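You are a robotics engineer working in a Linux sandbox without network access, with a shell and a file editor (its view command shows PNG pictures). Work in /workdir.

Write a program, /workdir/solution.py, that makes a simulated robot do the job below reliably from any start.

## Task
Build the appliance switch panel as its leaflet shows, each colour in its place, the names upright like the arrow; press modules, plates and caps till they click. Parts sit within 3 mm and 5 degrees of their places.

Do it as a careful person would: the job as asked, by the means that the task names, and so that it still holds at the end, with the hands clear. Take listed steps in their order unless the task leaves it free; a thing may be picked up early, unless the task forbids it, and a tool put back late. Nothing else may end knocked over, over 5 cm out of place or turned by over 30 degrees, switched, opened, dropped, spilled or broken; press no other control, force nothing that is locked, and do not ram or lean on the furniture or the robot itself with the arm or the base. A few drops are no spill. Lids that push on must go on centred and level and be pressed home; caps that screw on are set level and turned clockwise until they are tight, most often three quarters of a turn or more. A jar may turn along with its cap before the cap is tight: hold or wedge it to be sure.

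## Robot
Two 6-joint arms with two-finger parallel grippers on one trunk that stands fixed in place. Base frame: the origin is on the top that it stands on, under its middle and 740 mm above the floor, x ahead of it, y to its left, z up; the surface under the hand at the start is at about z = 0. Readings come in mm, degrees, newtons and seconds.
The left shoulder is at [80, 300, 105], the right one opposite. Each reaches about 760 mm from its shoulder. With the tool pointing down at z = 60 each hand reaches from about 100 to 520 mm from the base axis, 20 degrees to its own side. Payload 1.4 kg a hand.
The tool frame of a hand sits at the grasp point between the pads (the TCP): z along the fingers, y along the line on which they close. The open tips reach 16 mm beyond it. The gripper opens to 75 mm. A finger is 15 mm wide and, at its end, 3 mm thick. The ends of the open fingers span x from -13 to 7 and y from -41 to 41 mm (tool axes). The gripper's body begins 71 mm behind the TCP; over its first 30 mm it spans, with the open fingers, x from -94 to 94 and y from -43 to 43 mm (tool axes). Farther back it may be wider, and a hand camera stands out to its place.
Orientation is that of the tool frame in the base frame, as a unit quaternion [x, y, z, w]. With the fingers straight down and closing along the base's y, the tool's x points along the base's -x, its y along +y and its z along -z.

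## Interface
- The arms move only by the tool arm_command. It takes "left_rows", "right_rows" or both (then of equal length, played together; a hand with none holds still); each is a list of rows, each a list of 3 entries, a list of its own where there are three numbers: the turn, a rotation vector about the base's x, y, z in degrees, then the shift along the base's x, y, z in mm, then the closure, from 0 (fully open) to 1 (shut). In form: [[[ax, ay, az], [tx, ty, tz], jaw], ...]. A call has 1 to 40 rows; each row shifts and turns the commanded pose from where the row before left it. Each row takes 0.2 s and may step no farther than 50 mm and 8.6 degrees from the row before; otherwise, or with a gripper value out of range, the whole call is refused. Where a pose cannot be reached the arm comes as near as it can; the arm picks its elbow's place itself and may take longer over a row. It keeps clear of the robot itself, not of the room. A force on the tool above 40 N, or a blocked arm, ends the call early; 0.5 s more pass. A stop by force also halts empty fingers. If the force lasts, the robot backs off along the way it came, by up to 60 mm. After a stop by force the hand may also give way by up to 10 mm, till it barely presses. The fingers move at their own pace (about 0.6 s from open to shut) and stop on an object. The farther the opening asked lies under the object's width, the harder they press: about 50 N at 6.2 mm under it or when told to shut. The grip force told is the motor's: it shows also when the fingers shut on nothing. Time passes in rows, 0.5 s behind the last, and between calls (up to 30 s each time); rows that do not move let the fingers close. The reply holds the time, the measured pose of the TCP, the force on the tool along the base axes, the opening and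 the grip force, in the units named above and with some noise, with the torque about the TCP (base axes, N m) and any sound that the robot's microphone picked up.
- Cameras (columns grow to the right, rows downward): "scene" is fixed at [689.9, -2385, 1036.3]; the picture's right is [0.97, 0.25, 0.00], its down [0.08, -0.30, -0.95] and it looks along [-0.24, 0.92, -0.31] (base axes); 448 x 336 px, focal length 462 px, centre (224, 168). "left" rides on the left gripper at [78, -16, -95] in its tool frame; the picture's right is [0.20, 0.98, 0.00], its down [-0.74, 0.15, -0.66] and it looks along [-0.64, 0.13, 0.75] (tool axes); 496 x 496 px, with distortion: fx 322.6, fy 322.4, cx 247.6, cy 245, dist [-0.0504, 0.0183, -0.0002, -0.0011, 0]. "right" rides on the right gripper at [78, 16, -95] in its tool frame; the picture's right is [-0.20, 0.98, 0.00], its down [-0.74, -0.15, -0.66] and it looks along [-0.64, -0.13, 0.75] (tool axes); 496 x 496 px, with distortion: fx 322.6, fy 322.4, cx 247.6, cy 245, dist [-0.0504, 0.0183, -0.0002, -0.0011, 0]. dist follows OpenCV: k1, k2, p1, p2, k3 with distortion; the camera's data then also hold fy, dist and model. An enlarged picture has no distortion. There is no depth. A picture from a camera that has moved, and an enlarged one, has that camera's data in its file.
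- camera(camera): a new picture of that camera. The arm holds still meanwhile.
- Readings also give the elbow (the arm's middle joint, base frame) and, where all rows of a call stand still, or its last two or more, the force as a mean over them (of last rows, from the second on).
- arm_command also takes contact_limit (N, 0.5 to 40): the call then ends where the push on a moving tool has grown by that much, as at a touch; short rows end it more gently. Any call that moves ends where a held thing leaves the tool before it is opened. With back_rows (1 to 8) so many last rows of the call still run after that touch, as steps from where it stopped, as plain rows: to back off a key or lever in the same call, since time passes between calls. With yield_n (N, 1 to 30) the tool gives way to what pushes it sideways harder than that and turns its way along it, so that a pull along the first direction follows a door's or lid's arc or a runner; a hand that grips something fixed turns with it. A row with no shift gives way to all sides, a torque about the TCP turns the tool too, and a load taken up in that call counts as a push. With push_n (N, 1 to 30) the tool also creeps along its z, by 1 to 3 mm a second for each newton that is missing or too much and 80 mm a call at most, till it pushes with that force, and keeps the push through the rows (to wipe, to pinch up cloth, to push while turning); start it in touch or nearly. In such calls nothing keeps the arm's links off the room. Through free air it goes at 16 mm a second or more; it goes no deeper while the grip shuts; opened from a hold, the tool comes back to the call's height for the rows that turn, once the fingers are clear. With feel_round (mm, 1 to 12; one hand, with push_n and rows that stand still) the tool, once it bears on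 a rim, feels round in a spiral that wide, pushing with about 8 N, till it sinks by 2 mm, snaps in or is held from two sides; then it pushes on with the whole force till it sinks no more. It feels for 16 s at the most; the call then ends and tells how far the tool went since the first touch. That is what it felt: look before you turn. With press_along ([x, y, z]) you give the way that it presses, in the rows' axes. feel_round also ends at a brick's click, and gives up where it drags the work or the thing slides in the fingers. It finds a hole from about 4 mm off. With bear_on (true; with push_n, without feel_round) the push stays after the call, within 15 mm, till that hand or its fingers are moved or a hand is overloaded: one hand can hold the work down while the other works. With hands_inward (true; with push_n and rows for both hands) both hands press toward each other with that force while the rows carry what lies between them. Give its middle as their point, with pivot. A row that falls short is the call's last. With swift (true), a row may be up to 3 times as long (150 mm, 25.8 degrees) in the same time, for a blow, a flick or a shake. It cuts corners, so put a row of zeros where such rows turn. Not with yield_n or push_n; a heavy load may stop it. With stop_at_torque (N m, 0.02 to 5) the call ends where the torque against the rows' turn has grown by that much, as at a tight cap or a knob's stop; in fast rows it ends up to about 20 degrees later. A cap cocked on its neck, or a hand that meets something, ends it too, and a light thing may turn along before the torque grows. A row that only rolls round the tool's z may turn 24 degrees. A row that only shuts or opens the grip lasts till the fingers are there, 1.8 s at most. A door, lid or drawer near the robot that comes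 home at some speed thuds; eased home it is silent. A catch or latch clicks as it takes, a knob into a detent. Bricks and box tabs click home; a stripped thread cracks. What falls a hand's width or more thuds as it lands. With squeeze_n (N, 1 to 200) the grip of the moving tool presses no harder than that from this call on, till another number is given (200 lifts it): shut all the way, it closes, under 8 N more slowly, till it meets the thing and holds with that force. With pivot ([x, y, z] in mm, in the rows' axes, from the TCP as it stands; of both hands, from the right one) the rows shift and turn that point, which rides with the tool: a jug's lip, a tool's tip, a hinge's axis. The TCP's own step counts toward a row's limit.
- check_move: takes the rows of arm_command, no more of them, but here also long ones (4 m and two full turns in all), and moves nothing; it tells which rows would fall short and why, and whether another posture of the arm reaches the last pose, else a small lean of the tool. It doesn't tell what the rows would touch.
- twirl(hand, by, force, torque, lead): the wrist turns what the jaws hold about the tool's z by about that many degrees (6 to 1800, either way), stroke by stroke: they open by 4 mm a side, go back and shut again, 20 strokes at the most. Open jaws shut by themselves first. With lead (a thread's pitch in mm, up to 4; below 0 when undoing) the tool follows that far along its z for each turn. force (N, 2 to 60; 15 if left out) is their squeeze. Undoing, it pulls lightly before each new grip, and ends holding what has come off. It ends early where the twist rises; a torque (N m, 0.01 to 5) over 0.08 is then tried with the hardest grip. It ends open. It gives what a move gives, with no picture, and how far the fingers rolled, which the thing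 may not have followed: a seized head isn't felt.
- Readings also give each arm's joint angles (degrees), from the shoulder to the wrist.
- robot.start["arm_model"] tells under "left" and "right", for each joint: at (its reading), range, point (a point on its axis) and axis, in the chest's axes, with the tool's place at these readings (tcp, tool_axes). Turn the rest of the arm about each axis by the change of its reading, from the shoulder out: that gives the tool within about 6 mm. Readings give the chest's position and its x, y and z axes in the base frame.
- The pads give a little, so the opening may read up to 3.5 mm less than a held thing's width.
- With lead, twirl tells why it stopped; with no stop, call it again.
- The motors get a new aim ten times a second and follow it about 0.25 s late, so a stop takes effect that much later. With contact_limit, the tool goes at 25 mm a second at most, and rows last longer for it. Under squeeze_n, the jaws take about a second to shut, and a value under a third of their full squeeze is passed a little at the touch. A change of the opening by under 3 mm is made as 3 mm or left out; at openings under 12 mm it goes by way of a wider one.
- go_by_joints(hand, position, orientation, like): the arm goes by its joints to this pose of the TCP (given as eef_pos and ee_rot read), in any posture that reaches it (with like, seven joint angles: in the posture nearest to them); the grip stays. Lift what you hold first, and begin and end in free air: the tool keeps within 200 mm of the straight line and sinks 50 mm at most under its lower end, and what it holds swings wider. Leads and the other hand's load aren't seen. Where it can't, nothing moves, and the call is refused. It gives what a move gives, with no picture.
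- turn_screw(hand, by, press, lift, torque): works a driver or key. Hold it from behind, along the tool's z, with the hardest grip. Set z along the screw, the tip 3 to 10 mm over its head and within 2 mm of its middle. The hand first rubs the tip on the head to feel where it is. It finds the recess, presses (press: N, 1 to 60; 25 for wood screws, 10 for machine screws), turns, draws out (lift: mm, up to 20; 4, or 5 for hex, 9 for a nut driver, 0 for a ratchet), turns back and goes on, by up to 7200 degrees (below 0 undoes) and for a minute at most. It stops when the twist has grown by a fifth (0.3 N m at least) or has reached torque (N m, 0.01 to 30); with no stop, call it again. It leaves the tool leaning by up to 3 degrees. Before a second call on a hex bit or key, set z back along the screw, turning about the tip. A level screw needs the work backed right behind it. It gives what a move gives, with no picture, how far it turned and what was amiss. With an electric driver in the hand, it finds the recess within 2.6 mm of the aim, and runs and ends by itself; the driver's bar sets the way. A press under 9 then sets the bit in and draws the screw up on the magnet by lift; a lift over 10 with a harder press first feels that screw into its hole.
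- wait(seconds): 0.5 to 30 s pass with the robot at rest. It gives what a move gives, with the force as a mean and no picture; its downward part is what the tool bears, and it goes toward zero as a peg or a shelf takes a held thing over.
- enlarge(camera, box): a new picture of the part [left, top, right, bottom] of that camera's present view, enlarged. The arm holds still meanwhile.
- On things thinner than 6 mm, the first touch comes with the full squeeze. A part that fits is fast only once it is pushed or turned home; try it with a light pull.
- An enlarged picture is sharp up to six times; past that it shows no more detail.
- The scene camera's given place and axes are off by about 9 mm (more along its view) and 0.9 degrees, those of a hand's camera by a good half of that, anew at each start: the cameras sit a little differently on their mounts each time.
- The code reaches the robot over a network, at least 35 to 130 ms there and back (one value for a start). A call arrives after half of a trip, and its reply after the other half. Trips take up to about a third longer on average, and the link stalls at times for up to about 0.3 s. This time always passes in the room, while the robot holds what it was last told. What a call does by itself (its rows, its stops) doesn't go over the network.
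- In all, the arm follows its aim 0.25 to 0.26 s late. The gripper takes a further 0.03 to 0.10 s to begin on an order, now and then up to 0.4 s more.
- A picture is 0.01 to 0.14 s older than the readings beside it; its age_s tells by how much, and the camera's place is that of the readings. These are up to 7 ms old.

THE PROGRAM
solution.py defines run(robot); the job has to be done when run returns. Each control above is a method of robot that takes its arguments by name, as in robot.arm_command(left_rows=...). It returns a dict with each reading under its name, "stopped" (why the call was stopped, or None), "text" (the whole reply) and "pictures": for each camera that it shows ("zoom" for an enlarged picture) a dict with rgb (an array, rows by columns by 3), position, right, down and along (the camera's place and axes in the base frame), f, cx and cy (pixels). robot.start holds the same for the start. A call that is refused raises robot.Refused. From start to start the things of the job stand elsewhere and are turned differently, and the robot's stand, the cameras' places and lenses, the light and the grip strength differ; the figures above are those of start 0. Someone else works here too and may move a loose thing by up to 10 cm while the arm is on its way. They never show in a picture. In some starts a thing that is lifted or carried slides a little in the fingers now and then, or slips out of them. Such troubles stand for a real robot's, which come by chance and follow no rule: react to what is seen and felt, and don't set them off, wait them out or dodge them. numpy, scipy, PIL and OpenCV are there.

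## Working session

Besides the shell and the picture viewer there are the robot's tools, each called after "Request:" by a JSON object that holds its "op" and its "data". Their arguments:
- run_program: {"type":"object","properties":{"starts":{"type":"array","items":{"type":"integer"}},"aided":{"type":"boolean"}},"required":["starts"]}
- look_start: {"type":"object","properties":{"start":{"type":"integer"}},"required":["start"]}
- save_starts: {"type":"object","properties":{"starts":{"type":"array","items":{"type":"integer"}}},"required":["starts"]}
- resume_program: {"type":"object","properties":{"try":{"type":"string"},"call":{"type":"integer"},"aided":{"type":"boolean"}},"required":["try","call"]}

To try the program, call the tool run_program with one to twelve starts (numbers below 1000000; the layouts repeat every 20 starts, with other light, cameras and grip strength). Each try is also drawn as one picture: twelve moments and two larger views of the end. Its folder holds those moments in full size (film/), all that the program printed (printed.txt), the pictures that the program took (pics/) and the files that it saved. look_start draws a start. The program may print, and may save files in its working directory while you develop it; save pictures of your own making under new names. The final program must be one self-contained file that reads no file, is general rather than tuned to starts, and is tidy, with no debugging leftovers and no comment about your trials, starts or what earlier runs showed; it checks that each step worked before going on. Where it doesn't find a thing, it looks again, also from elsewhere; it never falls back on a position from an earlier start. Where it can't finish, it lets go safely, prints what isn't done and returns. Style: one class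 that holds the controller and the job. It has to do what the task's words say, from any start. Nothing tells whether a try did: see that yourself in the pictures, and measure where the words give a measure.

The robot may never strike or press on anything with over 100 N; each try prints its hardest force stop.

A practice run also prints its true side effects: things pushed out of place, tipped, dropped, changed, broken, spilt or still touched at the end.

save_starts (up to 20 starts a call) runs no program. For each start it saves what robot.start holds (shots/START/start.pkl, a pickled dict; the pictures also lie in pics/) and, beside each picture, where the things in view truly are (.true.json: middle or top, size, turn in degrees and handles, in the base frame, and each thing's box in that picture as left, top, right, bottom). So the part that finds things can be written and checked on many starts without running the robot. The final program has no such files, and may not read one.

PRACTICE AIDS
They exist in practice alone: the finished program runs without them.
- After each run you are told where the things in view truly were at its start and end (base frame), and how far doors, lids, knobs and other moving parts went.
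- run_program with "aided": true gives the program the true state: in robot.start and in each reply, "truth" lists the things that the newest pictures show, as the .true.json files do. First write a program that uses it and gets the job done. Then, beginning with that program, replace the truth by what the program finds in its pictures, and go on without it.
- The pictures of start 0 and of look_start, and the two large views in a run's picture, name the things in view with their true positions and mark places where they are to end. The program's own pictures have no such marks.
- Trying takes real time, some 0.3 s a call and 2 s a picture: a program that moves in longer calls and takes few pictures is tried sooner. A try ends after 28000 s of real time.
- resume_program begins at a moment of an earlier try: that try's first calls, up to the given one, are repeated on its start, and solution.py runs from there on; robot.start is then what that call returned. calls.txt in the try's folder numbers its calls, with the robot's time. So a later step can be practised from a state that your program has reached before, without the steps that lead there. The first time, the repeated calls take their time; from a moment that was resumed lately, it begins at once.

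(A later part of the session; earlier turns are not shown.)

```bash
cd /workdir && cat dev/build.sh && wc -l dev/*.py
```

```text
#!/bin/bash
cd /workdir/dev
if [ -z "$1" ]; then cat p1_model.py p2_arm.py p3_see.py p4_find.py p5_job.py > ../solution.py
else cat p1_model.py p2_arm.py p3_see.py p4_find.py p5_job.py debug.py $1 > ../solution.py; fi
python3 -c "import ast;ast.parse(open('/workdir/solution.py').read())"
    13 dev/a3.py
    13 dev/a3b.py
    63 dev/ba.py
    13 dev/ba2.py
    35 dev/base.py
    66 dev/debug.py
    19 dev/e1.py
    34 dev/e2.py
    10 dev/e3.py
    23 dev/e4.py
    13 dev/e5.py
    10 dev/f1.py
    16 dev/f2.py
    30 dev/fing.py
    38 dev/fing2.py
    18 dev/g1.py
    11 dev/g2.py
    18 dev/g3.py
    10 dev/g4.py
    17 dev/g5.py
     8 dev/g6.py
    14 dev/g7.py
     7 dev/g8.py
    60 dev/geo.py
    47 dev/k2.py
    35 dev/kin.py
    19 dev/kinb.py
    17 dev/mont.py
    12 dev/off.py
    13 dev/ov.py
   589 dev/p1_model.py
   272 dev/p2_arm.py
   146 dev/p3_see.py
   136 dev/p4_find.py
   141 dev/p5_job.py
    24 dev/t1.py
    28 dev/t2.py
    20 dev/t3.py
    16 dev/t4.py
    13 dev/t5.py
    96 dev/vis.py
  2183 total
```

```bash
cd /workdir && cat dev/p1_model.py
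```

```text
"""Builds the appliance switch panel with the right arm, guided by its hand camera.

The arm's readings are too coarse for the fits of this kit, so every picture is matched against
an edge model of the kit. That gives the hand's true pose, and the joints are nudged until the
part stands over its place.

Poses are 4 x 4 matrices in mm. Unless said otherwise they are in the kit's frame: origin on the
table under the panel's middle, y along the panel's arrow, z up. A part's own frame lies in the
middle of its underside.
"""
import itertools
from types import SimpleNamespace

import cv2
import numpy as np
from scipy.spatial import ConvexHull
from scipy.spatial.transform import Rotation

# Dimensions of the kit (mm).
BOARD_TOP, RAIL_TOP, RACK_TOP, TILE_TOP, BOX_TOP, PIN_TOP = 12.0, 20.0, 26.0, 34.1, 65.8, 72.0
SWITCH_ROW, FUSE_ROW = 40.0, -40.0
WINDOWS = (-42.0, -14.0, 14.0, 42.0)
ARROW, LABEL_ROW = (-95.1, 60.4), -80.0
RACK_HOLES = ((-165.0, -9.0), (-165.0, 27.0), (-165.0, 63.0), (-165.0, 99.0))
FRAME_HIGH, PLATE_HIGH, CAP_HIGH, FUSE_HIGH = 7.0, 12.0, 16.0, 25.0
FLANGE_LOW, FLANGE_TOP, MODULE_HIGH = 22.3, 30.2, 38.0
FRAME_SEAT, MODULE_SEAT, PLATE_SEAT, FUSE_SEAT, CAP_SEAT, RACK_SEAT = 66.0, 51.0, 73.3, 72.5, 89.0, 15.3

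# The gripper, in the tool's frame.
FINGER_TIP, FINGER_HALF, FULL_OPENING = 16.0, 6.0, 75.0

# The six joints: how stiff they are (N mm a degree), and how much each counts in comparing postures.
STIFFNESS = np.radians([80e3, 80e3, 80e3, 10e3, 10e3, 10e3])
FRICTION = np.array([0.55, 1.05, 0.7, 0.7, 0.7, 0.65])     # degrees that a joint trails its command
POSTURE_SCALE = np.array([1.0, 1.0, 0.7, 0.5, 0.5, 0.3])

# Colours, as the logarithms of red and of blue against green.
COLOURS = {"red": (0.8, -0.1), "yellow": (0.14, -1.05), "green": (-0.6, -0.4), "blue": (-0.42, 0.48),
           "grey": (-0.03, 0.02), "wood": (0.2, -0.33)}
SWITCH_COLOURS = ("red", "yellow", "green", "blue")

# How each kind of part is handled.
#   count: how many the kit has;  turns: the turns that leave it as it was
#   holds: heading of the hand, width between the pads, and height of the lowest fingertip corner
#   rim: how far above its seat it first meets anything;  catch: the same for its latch, if it has one
#   fit: how well it has to stand over its place (mm along, and degrees about, each axis)
ANY_WAY = tuple(range(0, 360, 30))
KINDS = {
    "frame": SimpleNamespace(count=2, turns=(0, 180), holds=[(yaw, 52.0, 1.2) for yaw in (0, 180)],
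                             squeeze=40, rim=5.0, catch=None, fit=(0.4, 0.4, 1.5, 1.5, 0.8, 0.4)),
    "switch": SimpleNamespace(count=4, turns=(0,), holds=[(yaw, 42.0, FLANGE_LOW + 1.6) for yaw in (0, 180)],
                              squeeze=50, rim=22.0, catch=6.7, fit=(0.35, 0.35, 1.5, 2, 2, 0.9)),
    "holder": SimpleNamespace(count=4, turns=(0, 180), holds=[(yaw, 42.0, FLANGE_LOW + 1.8) for yaw in (0, 180)]
                              + [(yaw, 20.6, FLANGE_TOP + 1.6) for yaw in (90, 270)],
                              squeeze=50, rim=22.0, catch=6.7, fit=(0.35, 0.35, 1.5, 2, 2, 0.9)),
    "plate": SimpleNamespace(count=2, turns=(0, 180), holds=[(yaw, 52.0, 3.0) for yaw in (0, 180)],
                             squeeze=50, rim=8.0, catch=3.0, fit=(0.4, 0.4, 1.5, 1.5, 0.8, 0.4)),
    "fuse": SimpleNamespace(count=4, turns=ANY_WAY, holds=[(yaw, 6.2, 17.5) for yaw in ANY_WAY],
                            squeeze=25, rim=16.5, catch=None, fit=(0.22, 0.22, 1.5, 2, 2, 20)),
    "cap": SimpleNamespace(count=4, turns=ANY_WAY, holds=[(yaw, 15.0, 7.0) for yaw in ANY_WAY],
                           squeeze=45, rim=8.5, catch=3.0, fit=(0.3, 0.3, 1.5, 2, 2, 20)),
}

# How far the pose of a thing that rests on a known level may stray in a fit.
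ON_LEVEL = (3, 3, 0.02, 0.02, 0.02, 3)

# The points of the board that the hand looks at in a search: first those that show all of it.
STATIONS = [(220, -30), (240, 60), (-240, 60), (-240, -60), (0, 0), (330, -40), (-330, 20), (120, -110), (-120, -110),
            (120, 100), (-120, 100), (400, 60), (380, -150), (240, -180), (60, -190), (-400, -60), (-400, 100)]


def pose(turn=np.eye(3), at=(0, 0, 0)):
    matrix = np.eye(4)
    matrix[:3, :3], matrix[:3, 3] = turn, at
    return matrix


def shift(x=0.0, y=0.0, z=0.0):
    return pose(at=(x, y, z))


def spin(axis, degrees):
    return pose(Rotation.from_euler(axis, degrees, degrees=True).as_matrix())


def inverse(matrix):
    return pose(matrix[:3, :3].T, -matrix[:3, :3].T @ matrix[:3, 3])


def carry(matrix, points):
    return np.asarray(points, float) @ matrix[:3, :3].T + matrix[:3, 3]


def from_twist(twist):
    """The pose of a shift (mm) and a rotation vector (degrees)."""
    return pose(Rotation.from_rotvec(twist[3:], degrees=True).as_matrix(), twist[:3])


def to_twist(matrix):
    return np.r_[matrix[:3, 3], Rotation.from_matrix(matrix[:3, :3]).as_rotvec(degrees=True)]


def gap(now, goal):
    """The shift and turn that take one pose to another, along the axes both are given in."""
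    return to_twist(pose(goal[:3, :3] @ now[:3, :3].T, goal[:3, 3] - now[:3, 3]))


def moved(matrix, step):
    """The pose that lies such a gap away."""
    return pose(from_twist(step)[:3, :3] @ matrix[:3, :3], matrix[:3, 3] + step[:3])


def squared(matrix):
    """The rotation nearest to a rounded one."""
    left, _, right = np.linalg.svd(np.asarray(matrix, float))
    return left @ right


def heading(matrix):
    return np.degrees(np.arctan2(matrix[1, 0], matrix[0, 0]))


def lean(matrix):
    return np.degrees(np.arccos(np.clip(matrix[2, 2], -1, 1)))


def levelled(matrix):
    return shift(*matrix[:3, 3]) @ spin("z", heading(matrix))


def pointing_down(yaw, pitch):
    """The tool looking along the heading yaw, its fingers leaning forward by pitch."""
    return spin("z", yaw) @ spin("y", 180 - pitch)


# A shape is a list of edge points, of upright cylinders and of convex solids that hide what lies
# behind them. An edge point is its place, its direction, the normals of the two faces that meet
# there, and the radius by which the edge is rounded.

def new_shape(step=1.5):
    return SimpleNamespace(edges=[], posts=[], solids=[], corners=[], cores=[], step=step)


def add_edge(shape, start, end, face_a=(0, 0, 0), face_b=(0, 0, 0), radius=0.0):
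    start, end = np.array(start, float), np.array(end, float)
    length = np.linalg.norm(end - start)
    way, margin = (end - start) / length, min(1.0, 0.3 * length)
    for along in np.linspace(margin, length - margin, max(2, int(length / shape.step))):
        shape.edges.append([*(start + along * way), *way, *face_a, *face_b, radius])


def add_rectangle(shape, x, y, wide, deep, z, up=1, outward=1, radius=0.0):
    corners = [(x + a * wide / 2, y + b * deep / 2, z) for a, b in ((-1, -1), (1, -1), (1, 1), (-1, 1))]
    for k, side in enumerate(((0, -1, 0), (1, 0, 0), (0, 1, 0), (-1, 0, 0))):
        add_edge(shape, corners[k], corners[(k + 1) % 4], np.multiply(side, outward), (0, 0, up), radius)


def add_ring(shape, x, y, radius, z):
    for angle in np.linspace(0, 2 * np.pi, max(20, int(2 * np.pi * radius / shape.step)), endpoint=False):
        c, s = np.cos(angle), np.sin(angle)
        shape.edges.append([x + radius * c, y + radius * s, z, -s, c, 0, *[0] * 7])


def add_solid(shape, corners):
    shape.solids.append(np.unique(ConvexHull(corners).equations.round(5), axis=0))
    shape.corners.extend(corners)
    shape.cores.append(np.mean(corners, axis=0))


def add_block(shape, x, y, wide, deep, low, high):
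    add_solid(shape, list(itertools.product((x - wide / 2, x + wide / 2), (y - deep / 2, y + deep / 2), (low, high))))


def add_outline(shape, x, y, wide, deep, low, high, radius=0.0):
    add_rectangle(shape, x, y, wide, deep, high, 1, 1, radius)
    add_rectangle(shape, x, y, wide, deep, low, -1, 1, radius)
    for a, b in itertools.product((-1, 1), repeat=2):
        corner = x + a * wide / 2, y + b * deep / 2
        add_edge(shape, (*corner, low), (*corner, high), (a, 0, 0), (0, b, 0), radius)


def add_box(shape, x, y, wide, deep, low, high, radius=0.0):
    add_outline(shape, x, y, wide, deep, low, high, radius)
    add_block(shape, x, y, wide, deep, low, high)


def add_post(shape, x, y, radius, low, high):
    shape.posts.append((x, y, radius, low, high))
    angles = np.linspace(0, 2 * np.pi, 12, endpoint=False)
    add_solid(shape, [(x + radius * np.cos(a), y + radius * np.sin(a), z) for a in angles for z in (low, high)])


def finished(shape):
    shape.edges, shape.corners = np.array(shape.edges, float).reshape(-1, 13), np.array(shape.corners, float)
    return shape


def board_shape():
    shape = new_shape(3.0)
    add_box(shape, 0, 0, 740, 250, 0, BOARD_TOP)
    for x in (-350, -220, 220, 350):
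        add_box(shape, x, 45.8, 8, 143.6, BOARD_TOP, RAIL_TOP)
    add_box(shape, -165, 45.1, 24.2, 140.3, BOARD_TOP, RACK_TOP)
    return finished(shape)


def panel_shape():
    shape = new_shape(2.0)
    add_box(shape, 0, 0, 230, 190, BOARD_TOP, TILE_TOP, 0.8)
    add_rectangle(shape, *ARROW, 26.1, 40.5, TILE_TOP)
    for y in (SWITCH_ROW, FUSE_ROW):
        add_outline(shape, 0, y, 146, 52, TILE_TOP, BOX_TOP, 0.5)
        add_rectangle(shape, 0, y, 116, 44, BOX_TOP, 1, -1, 0.5)
        for side in (-1, 1):
            add_block(shape, 0, y + 24 * side, 146, 4, TILE_TOP, BOX_TOP)
            add_block(shape, 65.5 * side, y, 15, 52, TILE_TOP, BOX_TOP)
            add_post(shape, 65 * side, y, 2.4, BOX_TOP, BOX_TOP + 3)
    return finished(shape)


def grid_shape(high, window_deep, underside, radius):
    """A frame or a front plate: a slab with four windows whose walls end at the underside."""
    shape = new_shape(2.0)
    add_outline(shape, 0, 0, 146, 52, 0, high, radius)
    for x in WINDOWS:
        add_rectangle(shape, x, 0, 21.9, window_deep, high, 1, -1, radius)
        add_rectangle(shape, x, 0, 21.9, window_deep, underside, -1, -1, radius)
    for side in (-1, 1):
        add_block(shape, 0, side * (52 + window_deep) / 4, 146, (52 - window_deep) / 2, 0, high)
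        add_block(shape, 63 * side, 0, 20, 52, 0, high)
        if underside == 0:
            add_ring(shape, 65 * side, 0, 2.6, high)
    for x in (-28, 0, 28):
        add_block(shape, x, 0, 6, 52, underside, high)
    return finished(shape)


def module_shape(has_hole):
    shape = new_shape(1.2)
    add_box(shape, 0, 0, 21, 32, 0, FLANGE_LOW, 1.6)
    add_box(shape, 0, 0, 26, 42, FLANGE_LOW, FLANGE_TOP, 0.3)
    if has_hole:
        add_box(shape, 0, 0, 20.6, 29.8, FLANGE_TOP, MODULE_HIGH, 0.3)
        add_ring(shape, 0, 0, 3.6, MODULE_HIGH)
    else:
        add_box(shape, 0, 0, 20.9, 29.9, FLANGE_TOP, MODULE_HIGH + 0.6, 1.5)
    return finished(shape)


def fuse_shape():
    shape = new_shape(0.5)
    add_post(shape, 0, 0, 2.98, 5.5, 19.5)
    for low, high in ((0.5, 5.5), (19.5, FUSE_HIGH - 0.6)):
        add_post(shape, 0, 0, 3.12, low, high)
        add_ring(shape, 0, 0, 3.12, low)
        add_ring(shape, 0, 0, 3.12, high)
    add_ring(shape, 0, 0, 2.5, FUSE_HIGH)
    shape.corners.append((0, 0, 0))
    return finished(shape)


def cap_shape():
    shape = new_shape(0.7)
    add_post(shape, 0, 0, 7.45, 0, CAP_HIGH - 1)
    for radius, z in ((7.2, 0), (7.5, CAP_HIGH - 1), (6.5, CAP_HIGH)):
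        add_ring(shape, 0, 0, radius, z)
    shape.corners.append((0, 0, CAP_HIGH))
    return finished(shape)


def gripper_shape(opening):
    shape = new_shape(1.0)
    for side in (-1, 1):
        def at(x, y, z):
            return x, side * (opening / 2 + y), z
        for start, end in (((-6, 0, 15.5), (-47.1, 2.4, -30)), ((5, 0.5, 16), (-5, 0.5, 16)),
                           ((6, 3.1, 15), (5.5, 8.2, -11.3)), ((5.5, 8.2, -11.3), (5.5, 19.4, -38)),
                           ((6, 0, 15), (7.6, 2.2, -38)), ((6, 0.3, 16), (6, 2.8, 16))):
            add_edge(shape, at(*start), at(*end))
        knee = [at(x, y, -11.3) for x in (7.5, -31) for y in (0.5, 8.8)]
        add_solid(shape, knee + [at(x, y, 16.6) for x in (6.6, -6.6) for y in (-0.4, 3.6)])
        add_solid(shape, knee + [at(x, y, -64) for x in (9, -80) for y in (2, 32)])
    add_block(shape, -30, 0, 110, 180, -110, -58)
    return finished(shape)


SHAPES = {
    "board": board_shape(),
    "panel": panel_shape(),
    "frame": grid_shape(FRAME_HIGH, 32.9, 0, 0.4),
    "plate": grid_shape(PLATE_HIGH, 31.5, PLATE_HIGH - 3, 0.2),
    "switch": module_shape(False),
    "holder": module_shape(True),
    "fuse": fuse_shape(),
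    "cap": cap_shape(),
}


def new_thing(kind, place):
    return SimpleNamespace(kind=kind, shape=SHAPES[kind], pose=place, colour=None, placed=False)


def leaflet_steps(order, labels):
    """The slots of each step of the leaflet. A slot's base is the slot whose part carries it."""
    def slot(kind, x, y, z, base=None, colour=None):
        name = f"{colour + ' ' if colour else ''}{kind} {WINDOWS.index(x) + 1 if x else 1 + (y < 0)}"
        return SimpleNamespace(name=name, kind=kind, place=shift(x, y, z), base=base, colour=colour, thing=None)

    frames = [slot("frame", 0, y, FRAME_SEAT) for y in (SWITCH_ROW, FUSE_ROW)]
    switches = [slot("switch", x, SWITCH_ROW, MODULE_SEAT, frames[0], colour) for x, colour in zip(WINDOWS, order)]
    holders = [slot("holder", x, FUSE_ROW, MODULE_SEAT, frames[1]) for x in WINDOWS]
    plates = [slot("plate", 0, y, PLATE_SEAT, frame) for y, frame in zip((SWITCH_ROW, FUSE_ROW), frames)]
    fuses = [slot("fuse", x, FUSE_ROW, FUSE_SEAT, holder, label) for x, holder, label in zip(WINDOWS, holders, labels)]
    caps = [slot("cap", x, FUSE_ROW, CAP_SEAT, holder) for x, holder in zip(WINDOWS, holders)]
    return [frames, switches[::-1], holders[::-1], plates, fuses[::-1], caps[::-1]]


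def hand_points(opening):
    """Points all over the fingers, the gripper's body and the camera, in the tool's frame."""
    points = [(x, y, z) for x in np.linspace(-94, 94, 12) for y in np.linspace(-43, 43, 5) for z in (-66, -100)]
    for up in (0, 2, 4, 7, 10, 14, 19, 25, 32, 42, 54, 68):
        thick = np.interp(up, (0, 27, 80), (3.1, 8.2, 30))
        points += [(x, side * (opening / 2 + y), FINGER_TIP - up) for side in (-1, 1) for y in (0.05 * up, thick)
                   for x in np.linspace(-FINGER_HALF - 0.9 * up, FINGER_HALF, 5 + up // 6)]
    return np.array(points)


def distance_to(shape, points):
    """About how near points in a shape's frame come to its solids; below 0 if one is inside."""
    near = points[((points > shape.corners.min(0) - 10) & (points < shape.corners.max(0) + 10)).all(1)]
    return min([10.0] + [(near @ planes[:, :3].T + planes[:, 3]).max(1).min() for planes in shape.solids if len(near)])


def edge_points(shape, eye):
    """A shape's edges from an eye in its frame: sharp places, places as drawn, and directions."""
    edges = shape.edges
    sharp, way, face_a, face_b, radius = np.split(edges, (3, 6, 9, 12), axis=1)
    ray, both = eye - sharp, face_a + face_b
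    rim = np.cross(way, ray)
    rim *= np.sign((rim * both).sum(1, keepdims=True)) / np.maximum(np.linalg.norm(rim, axis=1, keepdims=True), 1e-9)
    crease = ((ray * face_a).sum(1) > 0) & ((ray * face_b).sum(1) > 0)
    drawn = sharp + radius * (np.where(crease[:, None], both * np.sqrt(0.5), rim) - both)
    for x, y, size, low, high in shape.posts:
        toward = np.arctan2(eye[1] - y, eye[0] - x)
        aside = np.arccos(size / max(np.hypot(eye[0] - x, eye[1] - y), size))
        side = np.array([(x + size * np.cos(toward + s * aside), y + size * np.sin(toward + s * aside), z)
                         for s in (-1, 1) for z in np.arange(low + 0.6, high, shape.step)])
        sharp, drawn = np.vstack([sharp, side]), np.vstack([drawn, side])
        way = np.vstack([way, np.tile((0, 0, 1.0), (len(side), 1))])
    return sharp, drawn, way


def hidden_by(shape, eye, points):
    """Which points a shape's solids hide from an eye, all in the shape's frame."""
    hidden = np.zeros(len(points), bool)
    low, high = shape.corners.min(0), shape.corners.max(0)
    ray = np.where(np.abs(eye - points) < 1e-9, 1e-9, eye - points)
    a, b = (low - points) / ray, (high - points) / ray
    near = np.nonzero(np.maximum(np.minimum(a, b).max(1), 0) <= np.minimum(np.maximum(a, b).min(1), 1))[0]
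    for planes in shape.solids if len(near) else ():
        outside = points[near] @ planes[:, :3].T + planes[:, 3] + 0.25
        rate = ray[near] @ planes[:, :3].T
        cross = -outside / np.where(np.abs(rate) < 1e-9, 1e-9, rate)
        hidden[near] |= np.where(rate < 0, cross, 0).max(1) < np.where(rate >= 0, cross, 1).min(1)
    return hidden


def sample(image, pixels):
    """The image's values at an array of sub-pixel places."""
    flat = pixels.reshape(-1, 2).astype(np.float32)
    grid = np.vstack([flat, np.zeros((-len(flat) % 2048, 2), np.float32)]).reshape(-1, 2048, 2)
    values = cv2.remap(image, grid, None, cv2.INTER_LINEAR, borderMode=cv2.BORDER_REPLICATE)
    return values.reshape(grid.shape[0] * 2048, -1)[:len(flat)].reshape(*pixels.shape[:-1], -1)


def make_view(picture, balance=1.0):
    """A picture without distortion and colour cast, with its gradients and the camera's pose as read."""
    rgb = np.ascontiguousarray(picture["rgb"])
    focal = np.array([picture["f"], picture.get("fy", picture["f"])], float)
    centre = np.array([picture["cx"], picture["cy"]], float) - 0.5
    if picture.get("dist") is not None:
        lens = np.array([[focal[0], 0, centre[0]], [0, focal[1], centre[1]], [0, 0, 1]])
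        maps = cv2.initUndistortRectifyMap(lens, np.array(picture["dist"], float), None, lens,
                                           rgb.shape[1::-1], cv2.CV_32FC1)
        rgb = cv2.remap(rgb, *maps, cv2.INTER_CUBIC, borderMode=cv2.BORDER_REPLICATE)
    smooth = cv2.GaussianBlur(np.float32(rgb * balance), (0, 0), 0.8)
    axes = np.array([picture["right"], picture["down"], picture["along"]], float).T
    return SimpleNamespace(
        rgb=rgb, smooth=smooth, focal=focal, centre=centre, size=np.array(rgb.shape[1::-1]),
        dx=cv2.Sobel(smooth, cv2.CV_32F, 1, 0, scale=1 / 8), dy=cv2.Sobel(smooth, cv2.CV_32F, 0, 1, scale=1 / 8),
        light=cv2.GaussianBlur(smooth.mean(2), (0, 0), 2.0) + 25, read=pose(squared(axes), picture["position"]),
        camera=None, strengths=None)


def project(view, points):
    """The pixels of points given in the camera's frame."""
    return points[..., :2] / np.maximum(points[..., 2:], 1.0) * view.focal + view.centre


def image_edges(view, points, ways):
    """The pixels and unit normals of edge points given in the camera's frame."""
    pixels = project(view, points)
    along = project(view, points + 0.1 * ways) - pixels
    along /= np.maximum(np.linalg.norm(along, axis=-1, keepdims=True), 1e-9)
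    return pixels, np.stack([-along[..., 1], along[..., 0]], axis=-1)


def nearest_edges(view, pixels, normals, reach):
    """How far along its normal each pixel finds an edge of its own direction, and how clearly."""
    offsets = np.arange(-reach - 1, reach + 1.01, 0.5)
    along = np.c_[normals[:, 1], -normals[:, 0]]
    line = pixels[:, None] + offsets[:, None] * normals[:, None]
    band = line[:, :, None] + np.array([-1.5, 0, 1.5])[:, None] * along[:, None, None]
    dx, dy, light = sample(view.dx, band).mean(2), sample(view.dy, band).mean(2), sample(view.light, pixels)
    across = np.linalg.norm(dx * normals[:, None, :1] + dy * normals[:, None, 1:], axis=2) / light
    askew = np.linalg.norm(dx * along[:, None, :1] + dy * along[:, None, 1:], axis=2) / light
    inner = across[:, 1:-1]
    peak = (inner >= across[:, :-2]) & (inner > across[:, 2:]) & (inner > 0.012) & (inner > 1.6 * askew[:, 1:-1])
    merit = np.where(peak, np.sqrt(inner) * np.exp(-0.5 * (offsets[1:-1] / (0.7 * reach)) ** 2), 0)
    row, best = np.arange(len(pixels)), merit.argmax(1) + 1
    before, top, after = across[row, best - 1], across[row, best], across[row, best + 1]
    distance = offsets[best] + 0.25 * (before - after) / np.minimum(before - 2 * top + after, -1e-9)
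    found = merit.max(1) > 0
    return np.where(found, distance, 0), np.where(found, np.minimum(top / 0.05, 1), 0)


def fit_edges(view, points, ways, start, expected, spread, reaches):
    """The pose in the camera's frame at which edge points lie on the picture's edges.

    The expected pose holds it with the given spread along and about its own axes. Returns the
    pose and the share of the points that found their edge.
    """
    fitted, prior, share = start, np.diag(1 / np.square(spread, dtype=float)), 0.0
    zoom = max(1.0, view.focal[0] / 400) ** 0.6
    for reach in reaches if len(points) >= 8 else ():
        seen = carry(fitted, points)
        pixels, normals = image_edges(view, seen, ways @ fitted[:3, :3].T)
        distance, weight = nearest_edges(view, pixels, normals, round(reach * zoom))
        scaled = normals * view.focal / seen[:, 2:]
        pull = np.c_[scaled, -(scaled * seen[:, :2]).sum(1) / seen[:, 2]] @ fitted[:3, :3]
        rates = np.c_[pull, np.radians(np.cross(points, pull))]
        strayed, step = to_twist(inverse(expected) @ fitted), np.zeros(6)
        for width in (0.6, 0.25, 0.25, 0.25):
            trust = 0.3 * weight / (1 + ((distance - rates @ step) / (width * reach * zoom)) ** 2) ** 2 / zoom ** 2
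            step = np.linalg.solve(rates.T @ (rates * trust[:, None]) + prior,
                                   rates.T @ (trust * distance) - prior @ strayed)
        fitted = fitted @ from_twist(step)
        share = float(np.mean(weight * np.exp(-0.5 * ((distance - rates @ step) / zoom) ** 2)))
    return fitted, share


def edge_support(view, pixels, normals):
    """How strongly the picture has an edge of the right direction at or beside each pixel (0 to 1)."""
    if view.strengths is None:
        layers = []
        for angle in np.arange(8) * np.pi / 8:
            c, s = np.cos(angle), np.sin(angle)
            across = np.linalg.norm(c * view.dx + s * view.dy, axis=2)
            askew = np.linalg.norm(c * view.dy - s * view.dx, axis=2)
            strength = np.clip((across - 1.5 * askew) / view.light / 0.07, 0, 1).astype(np.float32)
            layers.append(cv2.GaussianBlur(strength, (0, 0), 1.2))
        view.strengths = np.array(layers)
    layer = np.rint(np.arctan2(normals[..., 1], normals[..., 0]) * 8 / np.pi).astype(int) % 8
    x, y = np.rint(pixels[..., 0]).astype(int), np.rint(pixels[..., 1]).astype(int)
    inside = (x >= 0) & (x < view.size[0]) & (y >= 0) & (y < view.size[1])
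    return view.strengths[layer, np.where(inside, y, 0), np.where(inside, x, 0)] * inside


def best_apart(scores, places, apart, count):
    """The indices of the best scores whose places lie at least so far apart."""
    scores, chosen = scores.astype(float), []
    while len(chosen) < count and scores.max() > 0:
        chosen.append(int(scores.argmax()))
        scores[np.linalg.norm(places - places[chosen[-1]], axis=1) < apart] = 0
    return chosen


def fit_from_afar(view, points, ways, expected, spread, reach, starts=4):
    """Like fit_edges, for edges that may lie up to reach pixels from where they are expected."""
    if len(points) < 8:
        return expected, 0.0
    few = slice(None, None, max(1, len(points) // 400))
    seen = carry(expected, points[few])
    pixels, normals = image_edges(view, seen, ways[few] @ expected[:3, :3].T)
    slides = np.array(list(itertools.product(np.arange(-reach, reach + 1, 2.0), repeat=2)))
    scores = edge_support(view, pixels + slides[:, None], normals[None]).mean(1)
    depth = 1 / np.mean(1 / seen[:, 2])
    tries = [fit_edges(view, points[few], ways[few], shift(*(slides[k] * depth / view.focal)) @ expected,
                       expected, spread, (10, 8, 6, 4, 3) if reach > 20 else (6, 4, 3))
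             for k in best_apart(scores, slides, 7, starts)]
    best = max(tries, key=lambda found: found[1])[0] if tries else expected
    return fit_edges(view, points, ways, best, expected, spread, (4, 3, 2))


def scan(view, shape, rests, centre, radius, count, step=2.0):
    """The poses round a centre at which a shape's edges are best borne out by a view.

    rests are the ways it may lie, as poses over the origin. Each is slid across a level grid.
    """
    cells, margin = int(radius / step), int(np.linalg.norm(shape.corners, axis=1).max() / step) + 2
    line = np.arange(-cells - margin, cells + margin + 1) * step
    ground = np.stack(np.meshgrid(line + centre[0], line + centre[1], [0.0], indexing="ij"), axis=-1)[:, :, 0]
    back, layers, size = inverse(view.camera), {}, 2 * cells + 1
    ground = carry(back, ground).astype(np.float32)

    def layer(height, *way):
        if (height, *way) not in layers:
            seen = ground + (height * step * back[:3, 2]).astype(np.float32)
            layers[(height, *way)] = edge_support(view, *image_edges(view, seen, np.float32(back[:3, :3] @ way)))
        return layers[(height, *way)]

    best, lying = np.zeros((size, size), np.float32), np.zeros((size, size), int)
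    for number, rest in enumerate(rests):
        eye = carry(inverse(shift(*centre) @ rest), view.camera[:3, 3])
        points, _, ways = edge_points(shape, eye)
        shown = np.nonzero(~hidden_by(shape, eye, points))[0]
        shown = shown[::len(shown) // 160 + 1]
        ways = np.rint(2.4 * ways[shown] @ rest[:3, :3].T)
        ways *= np.sign(ways @ (25, 5, 1))[:, None]
        score = np.zeros_like(best)
        for (x, y, z), way in zip(np.rint(carry(rest, points[shown]) / step).astype(int), ways):
            score += layer(z, *way)[margin + x:margin + x + size, margin + y:margin + y + size] / len(shown)
        lying[score > best] = number
        best = np.maximum(best, score)
    places = np.stack(np.meshgrid(line[margin:-margin], line[margin:-margin], indexing="ij"), axis=-1).reshape(-1, 2)
    return [(shift(*(places[k] + centre)) @ rests[lying.flat[k]], float(best.flat[k]))
            for k in best_apart(best.ravel(), places, 10, count)]


def grid(xs, ys, z):
    return np.array([(x, y, z) for x in xs for y in ys], float)


def colour_names(rgb):
    logs = np.log(np.asarray(rgb, np.float32) + 4)
    apart = (logs[..., ::2] - logs[..., 1:2])[..., None, :] - np.float32(list(COLOURS.values()))
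    return np.array(list(COLOURS))[(apart ** 2).sum(-1).argmin(-1)]


def blobs(mask, least):
    """The middles and areas of a mask's patches, the largest first."""
    _, _, stats, middles = cv2.connectedComponentsWithStats(mask.astype(np.uint8))
    found = [(middle, area) for middle, area in zip(middles[1:], stats[1:, cv2.CC_STAT_AREA]) if area >= least]
    return sorted(found, key=lambda blob: -blob[1])


def guess_kits(view):
    """Poses of the kit that put the panel's arrow on something yellow and its tiles on blue, the best first."""
    yellow = np.uint8(colour_names(view.smooth) == "yellow")
    blue = np.clip(4 * np.log((view.smooth[..., 2] + 4) / (view.smooth[..., 0] + 4)) - 0.5, -0.5, 1)
    probes = grid(np.arange(-130, 131, 10), np.arange(-110, 111, 10), TILE_TOP)
    tiled = (np.abs(probes[:, :2]) < (115, 95)).all(1)
    boxed = (np.abs(probes[:, 0]) < 73) & (np.abs(np.abs(probes[:, 1]) - SWITCH_ROW) < 26)
    probes[boxed, 2] = BOX_TOP
    wanted, guesses = np.where(tiled & ~boxed, 1.0, -1.0), []
    for middle, _ in blobs(cv2.dilate(yellow, np.ones((5, 5))), 80)[:8]:
        ray = view.camera[:3, :3] @ np.r_[(middle - view.centre) / view.focal, 1]
        if ray[2] > -0.2:
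            continue
        arrow = view.camera[:3, 3] + ray * (TILE_TOP - view.camera[2, 3]) / ray[2]
        for yaw in range(0, 360, 4):
            kit = shift(*arrow[:2]) @ spin("z", yaw) @ shift(-ARROW[0], -ARROW[1])
            pixels = project(view, carry(inverse(view.camera) @ kit, probes))
            inside = ((pixels > 0) & (pixels < view.size - 1)).all(1)
            guesses.append(((sample(blue, pixels)[:, 0] * wanted * inside).sum(), kit))
    if not guesses:
        return []
    places = np.array([carry(kit, (100, -80, 0)) for _, kit in guesses])
    return [guesses[k][1] for k in best_apart(np.array([score for score, _ in guesses]), places, 25, 3)]


def switch_order(view):
    """The switches' colours in a picture of the leaflet, from the arrow's end on, or None."""
    names = colour_names(view.smooth)
    patches = {name: blobs(cv2.morphologyEx(np.uint8(names == name), cv2.MORPH_OPEN, np.ones((3, 3))), 20)[:12]
               for name in SWITCH_COLOURS}
    arrows = np.array([middle for middle, _ in blobs(names == "yellow", 12)]).reshape(-1, 2)
    for row in itertools.product(*patches.values()):
        middles, areas = (np.array(column) for column in zip(*row))
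        size = np.sqrt(areas.mean())
        if areas.max() > 3 * areas.min() or np.ptp(middles, axis=0).max() > 7 * size:
            continue
        for order in itertools.permutations(range(4)):
            steps = np.diff(middles[list(order)], axis=0)
            step, pitch = steps.mean(0), np.linalg.norm(steps.mean(0))
            arrow = middles[order[0]] + (ARROW[0] - WINDOWS[0]) / (WINDOWS[1] - WINDOWS[0]) * step
            if np.abs(steps - step).max() < 0.25 * pitch and (np.linalg.norm(arrows - arrow, axis=1) < 1.2 * pitch).any():
                return [SWITCH_COLOURS[k] for k in order]
    return None
```

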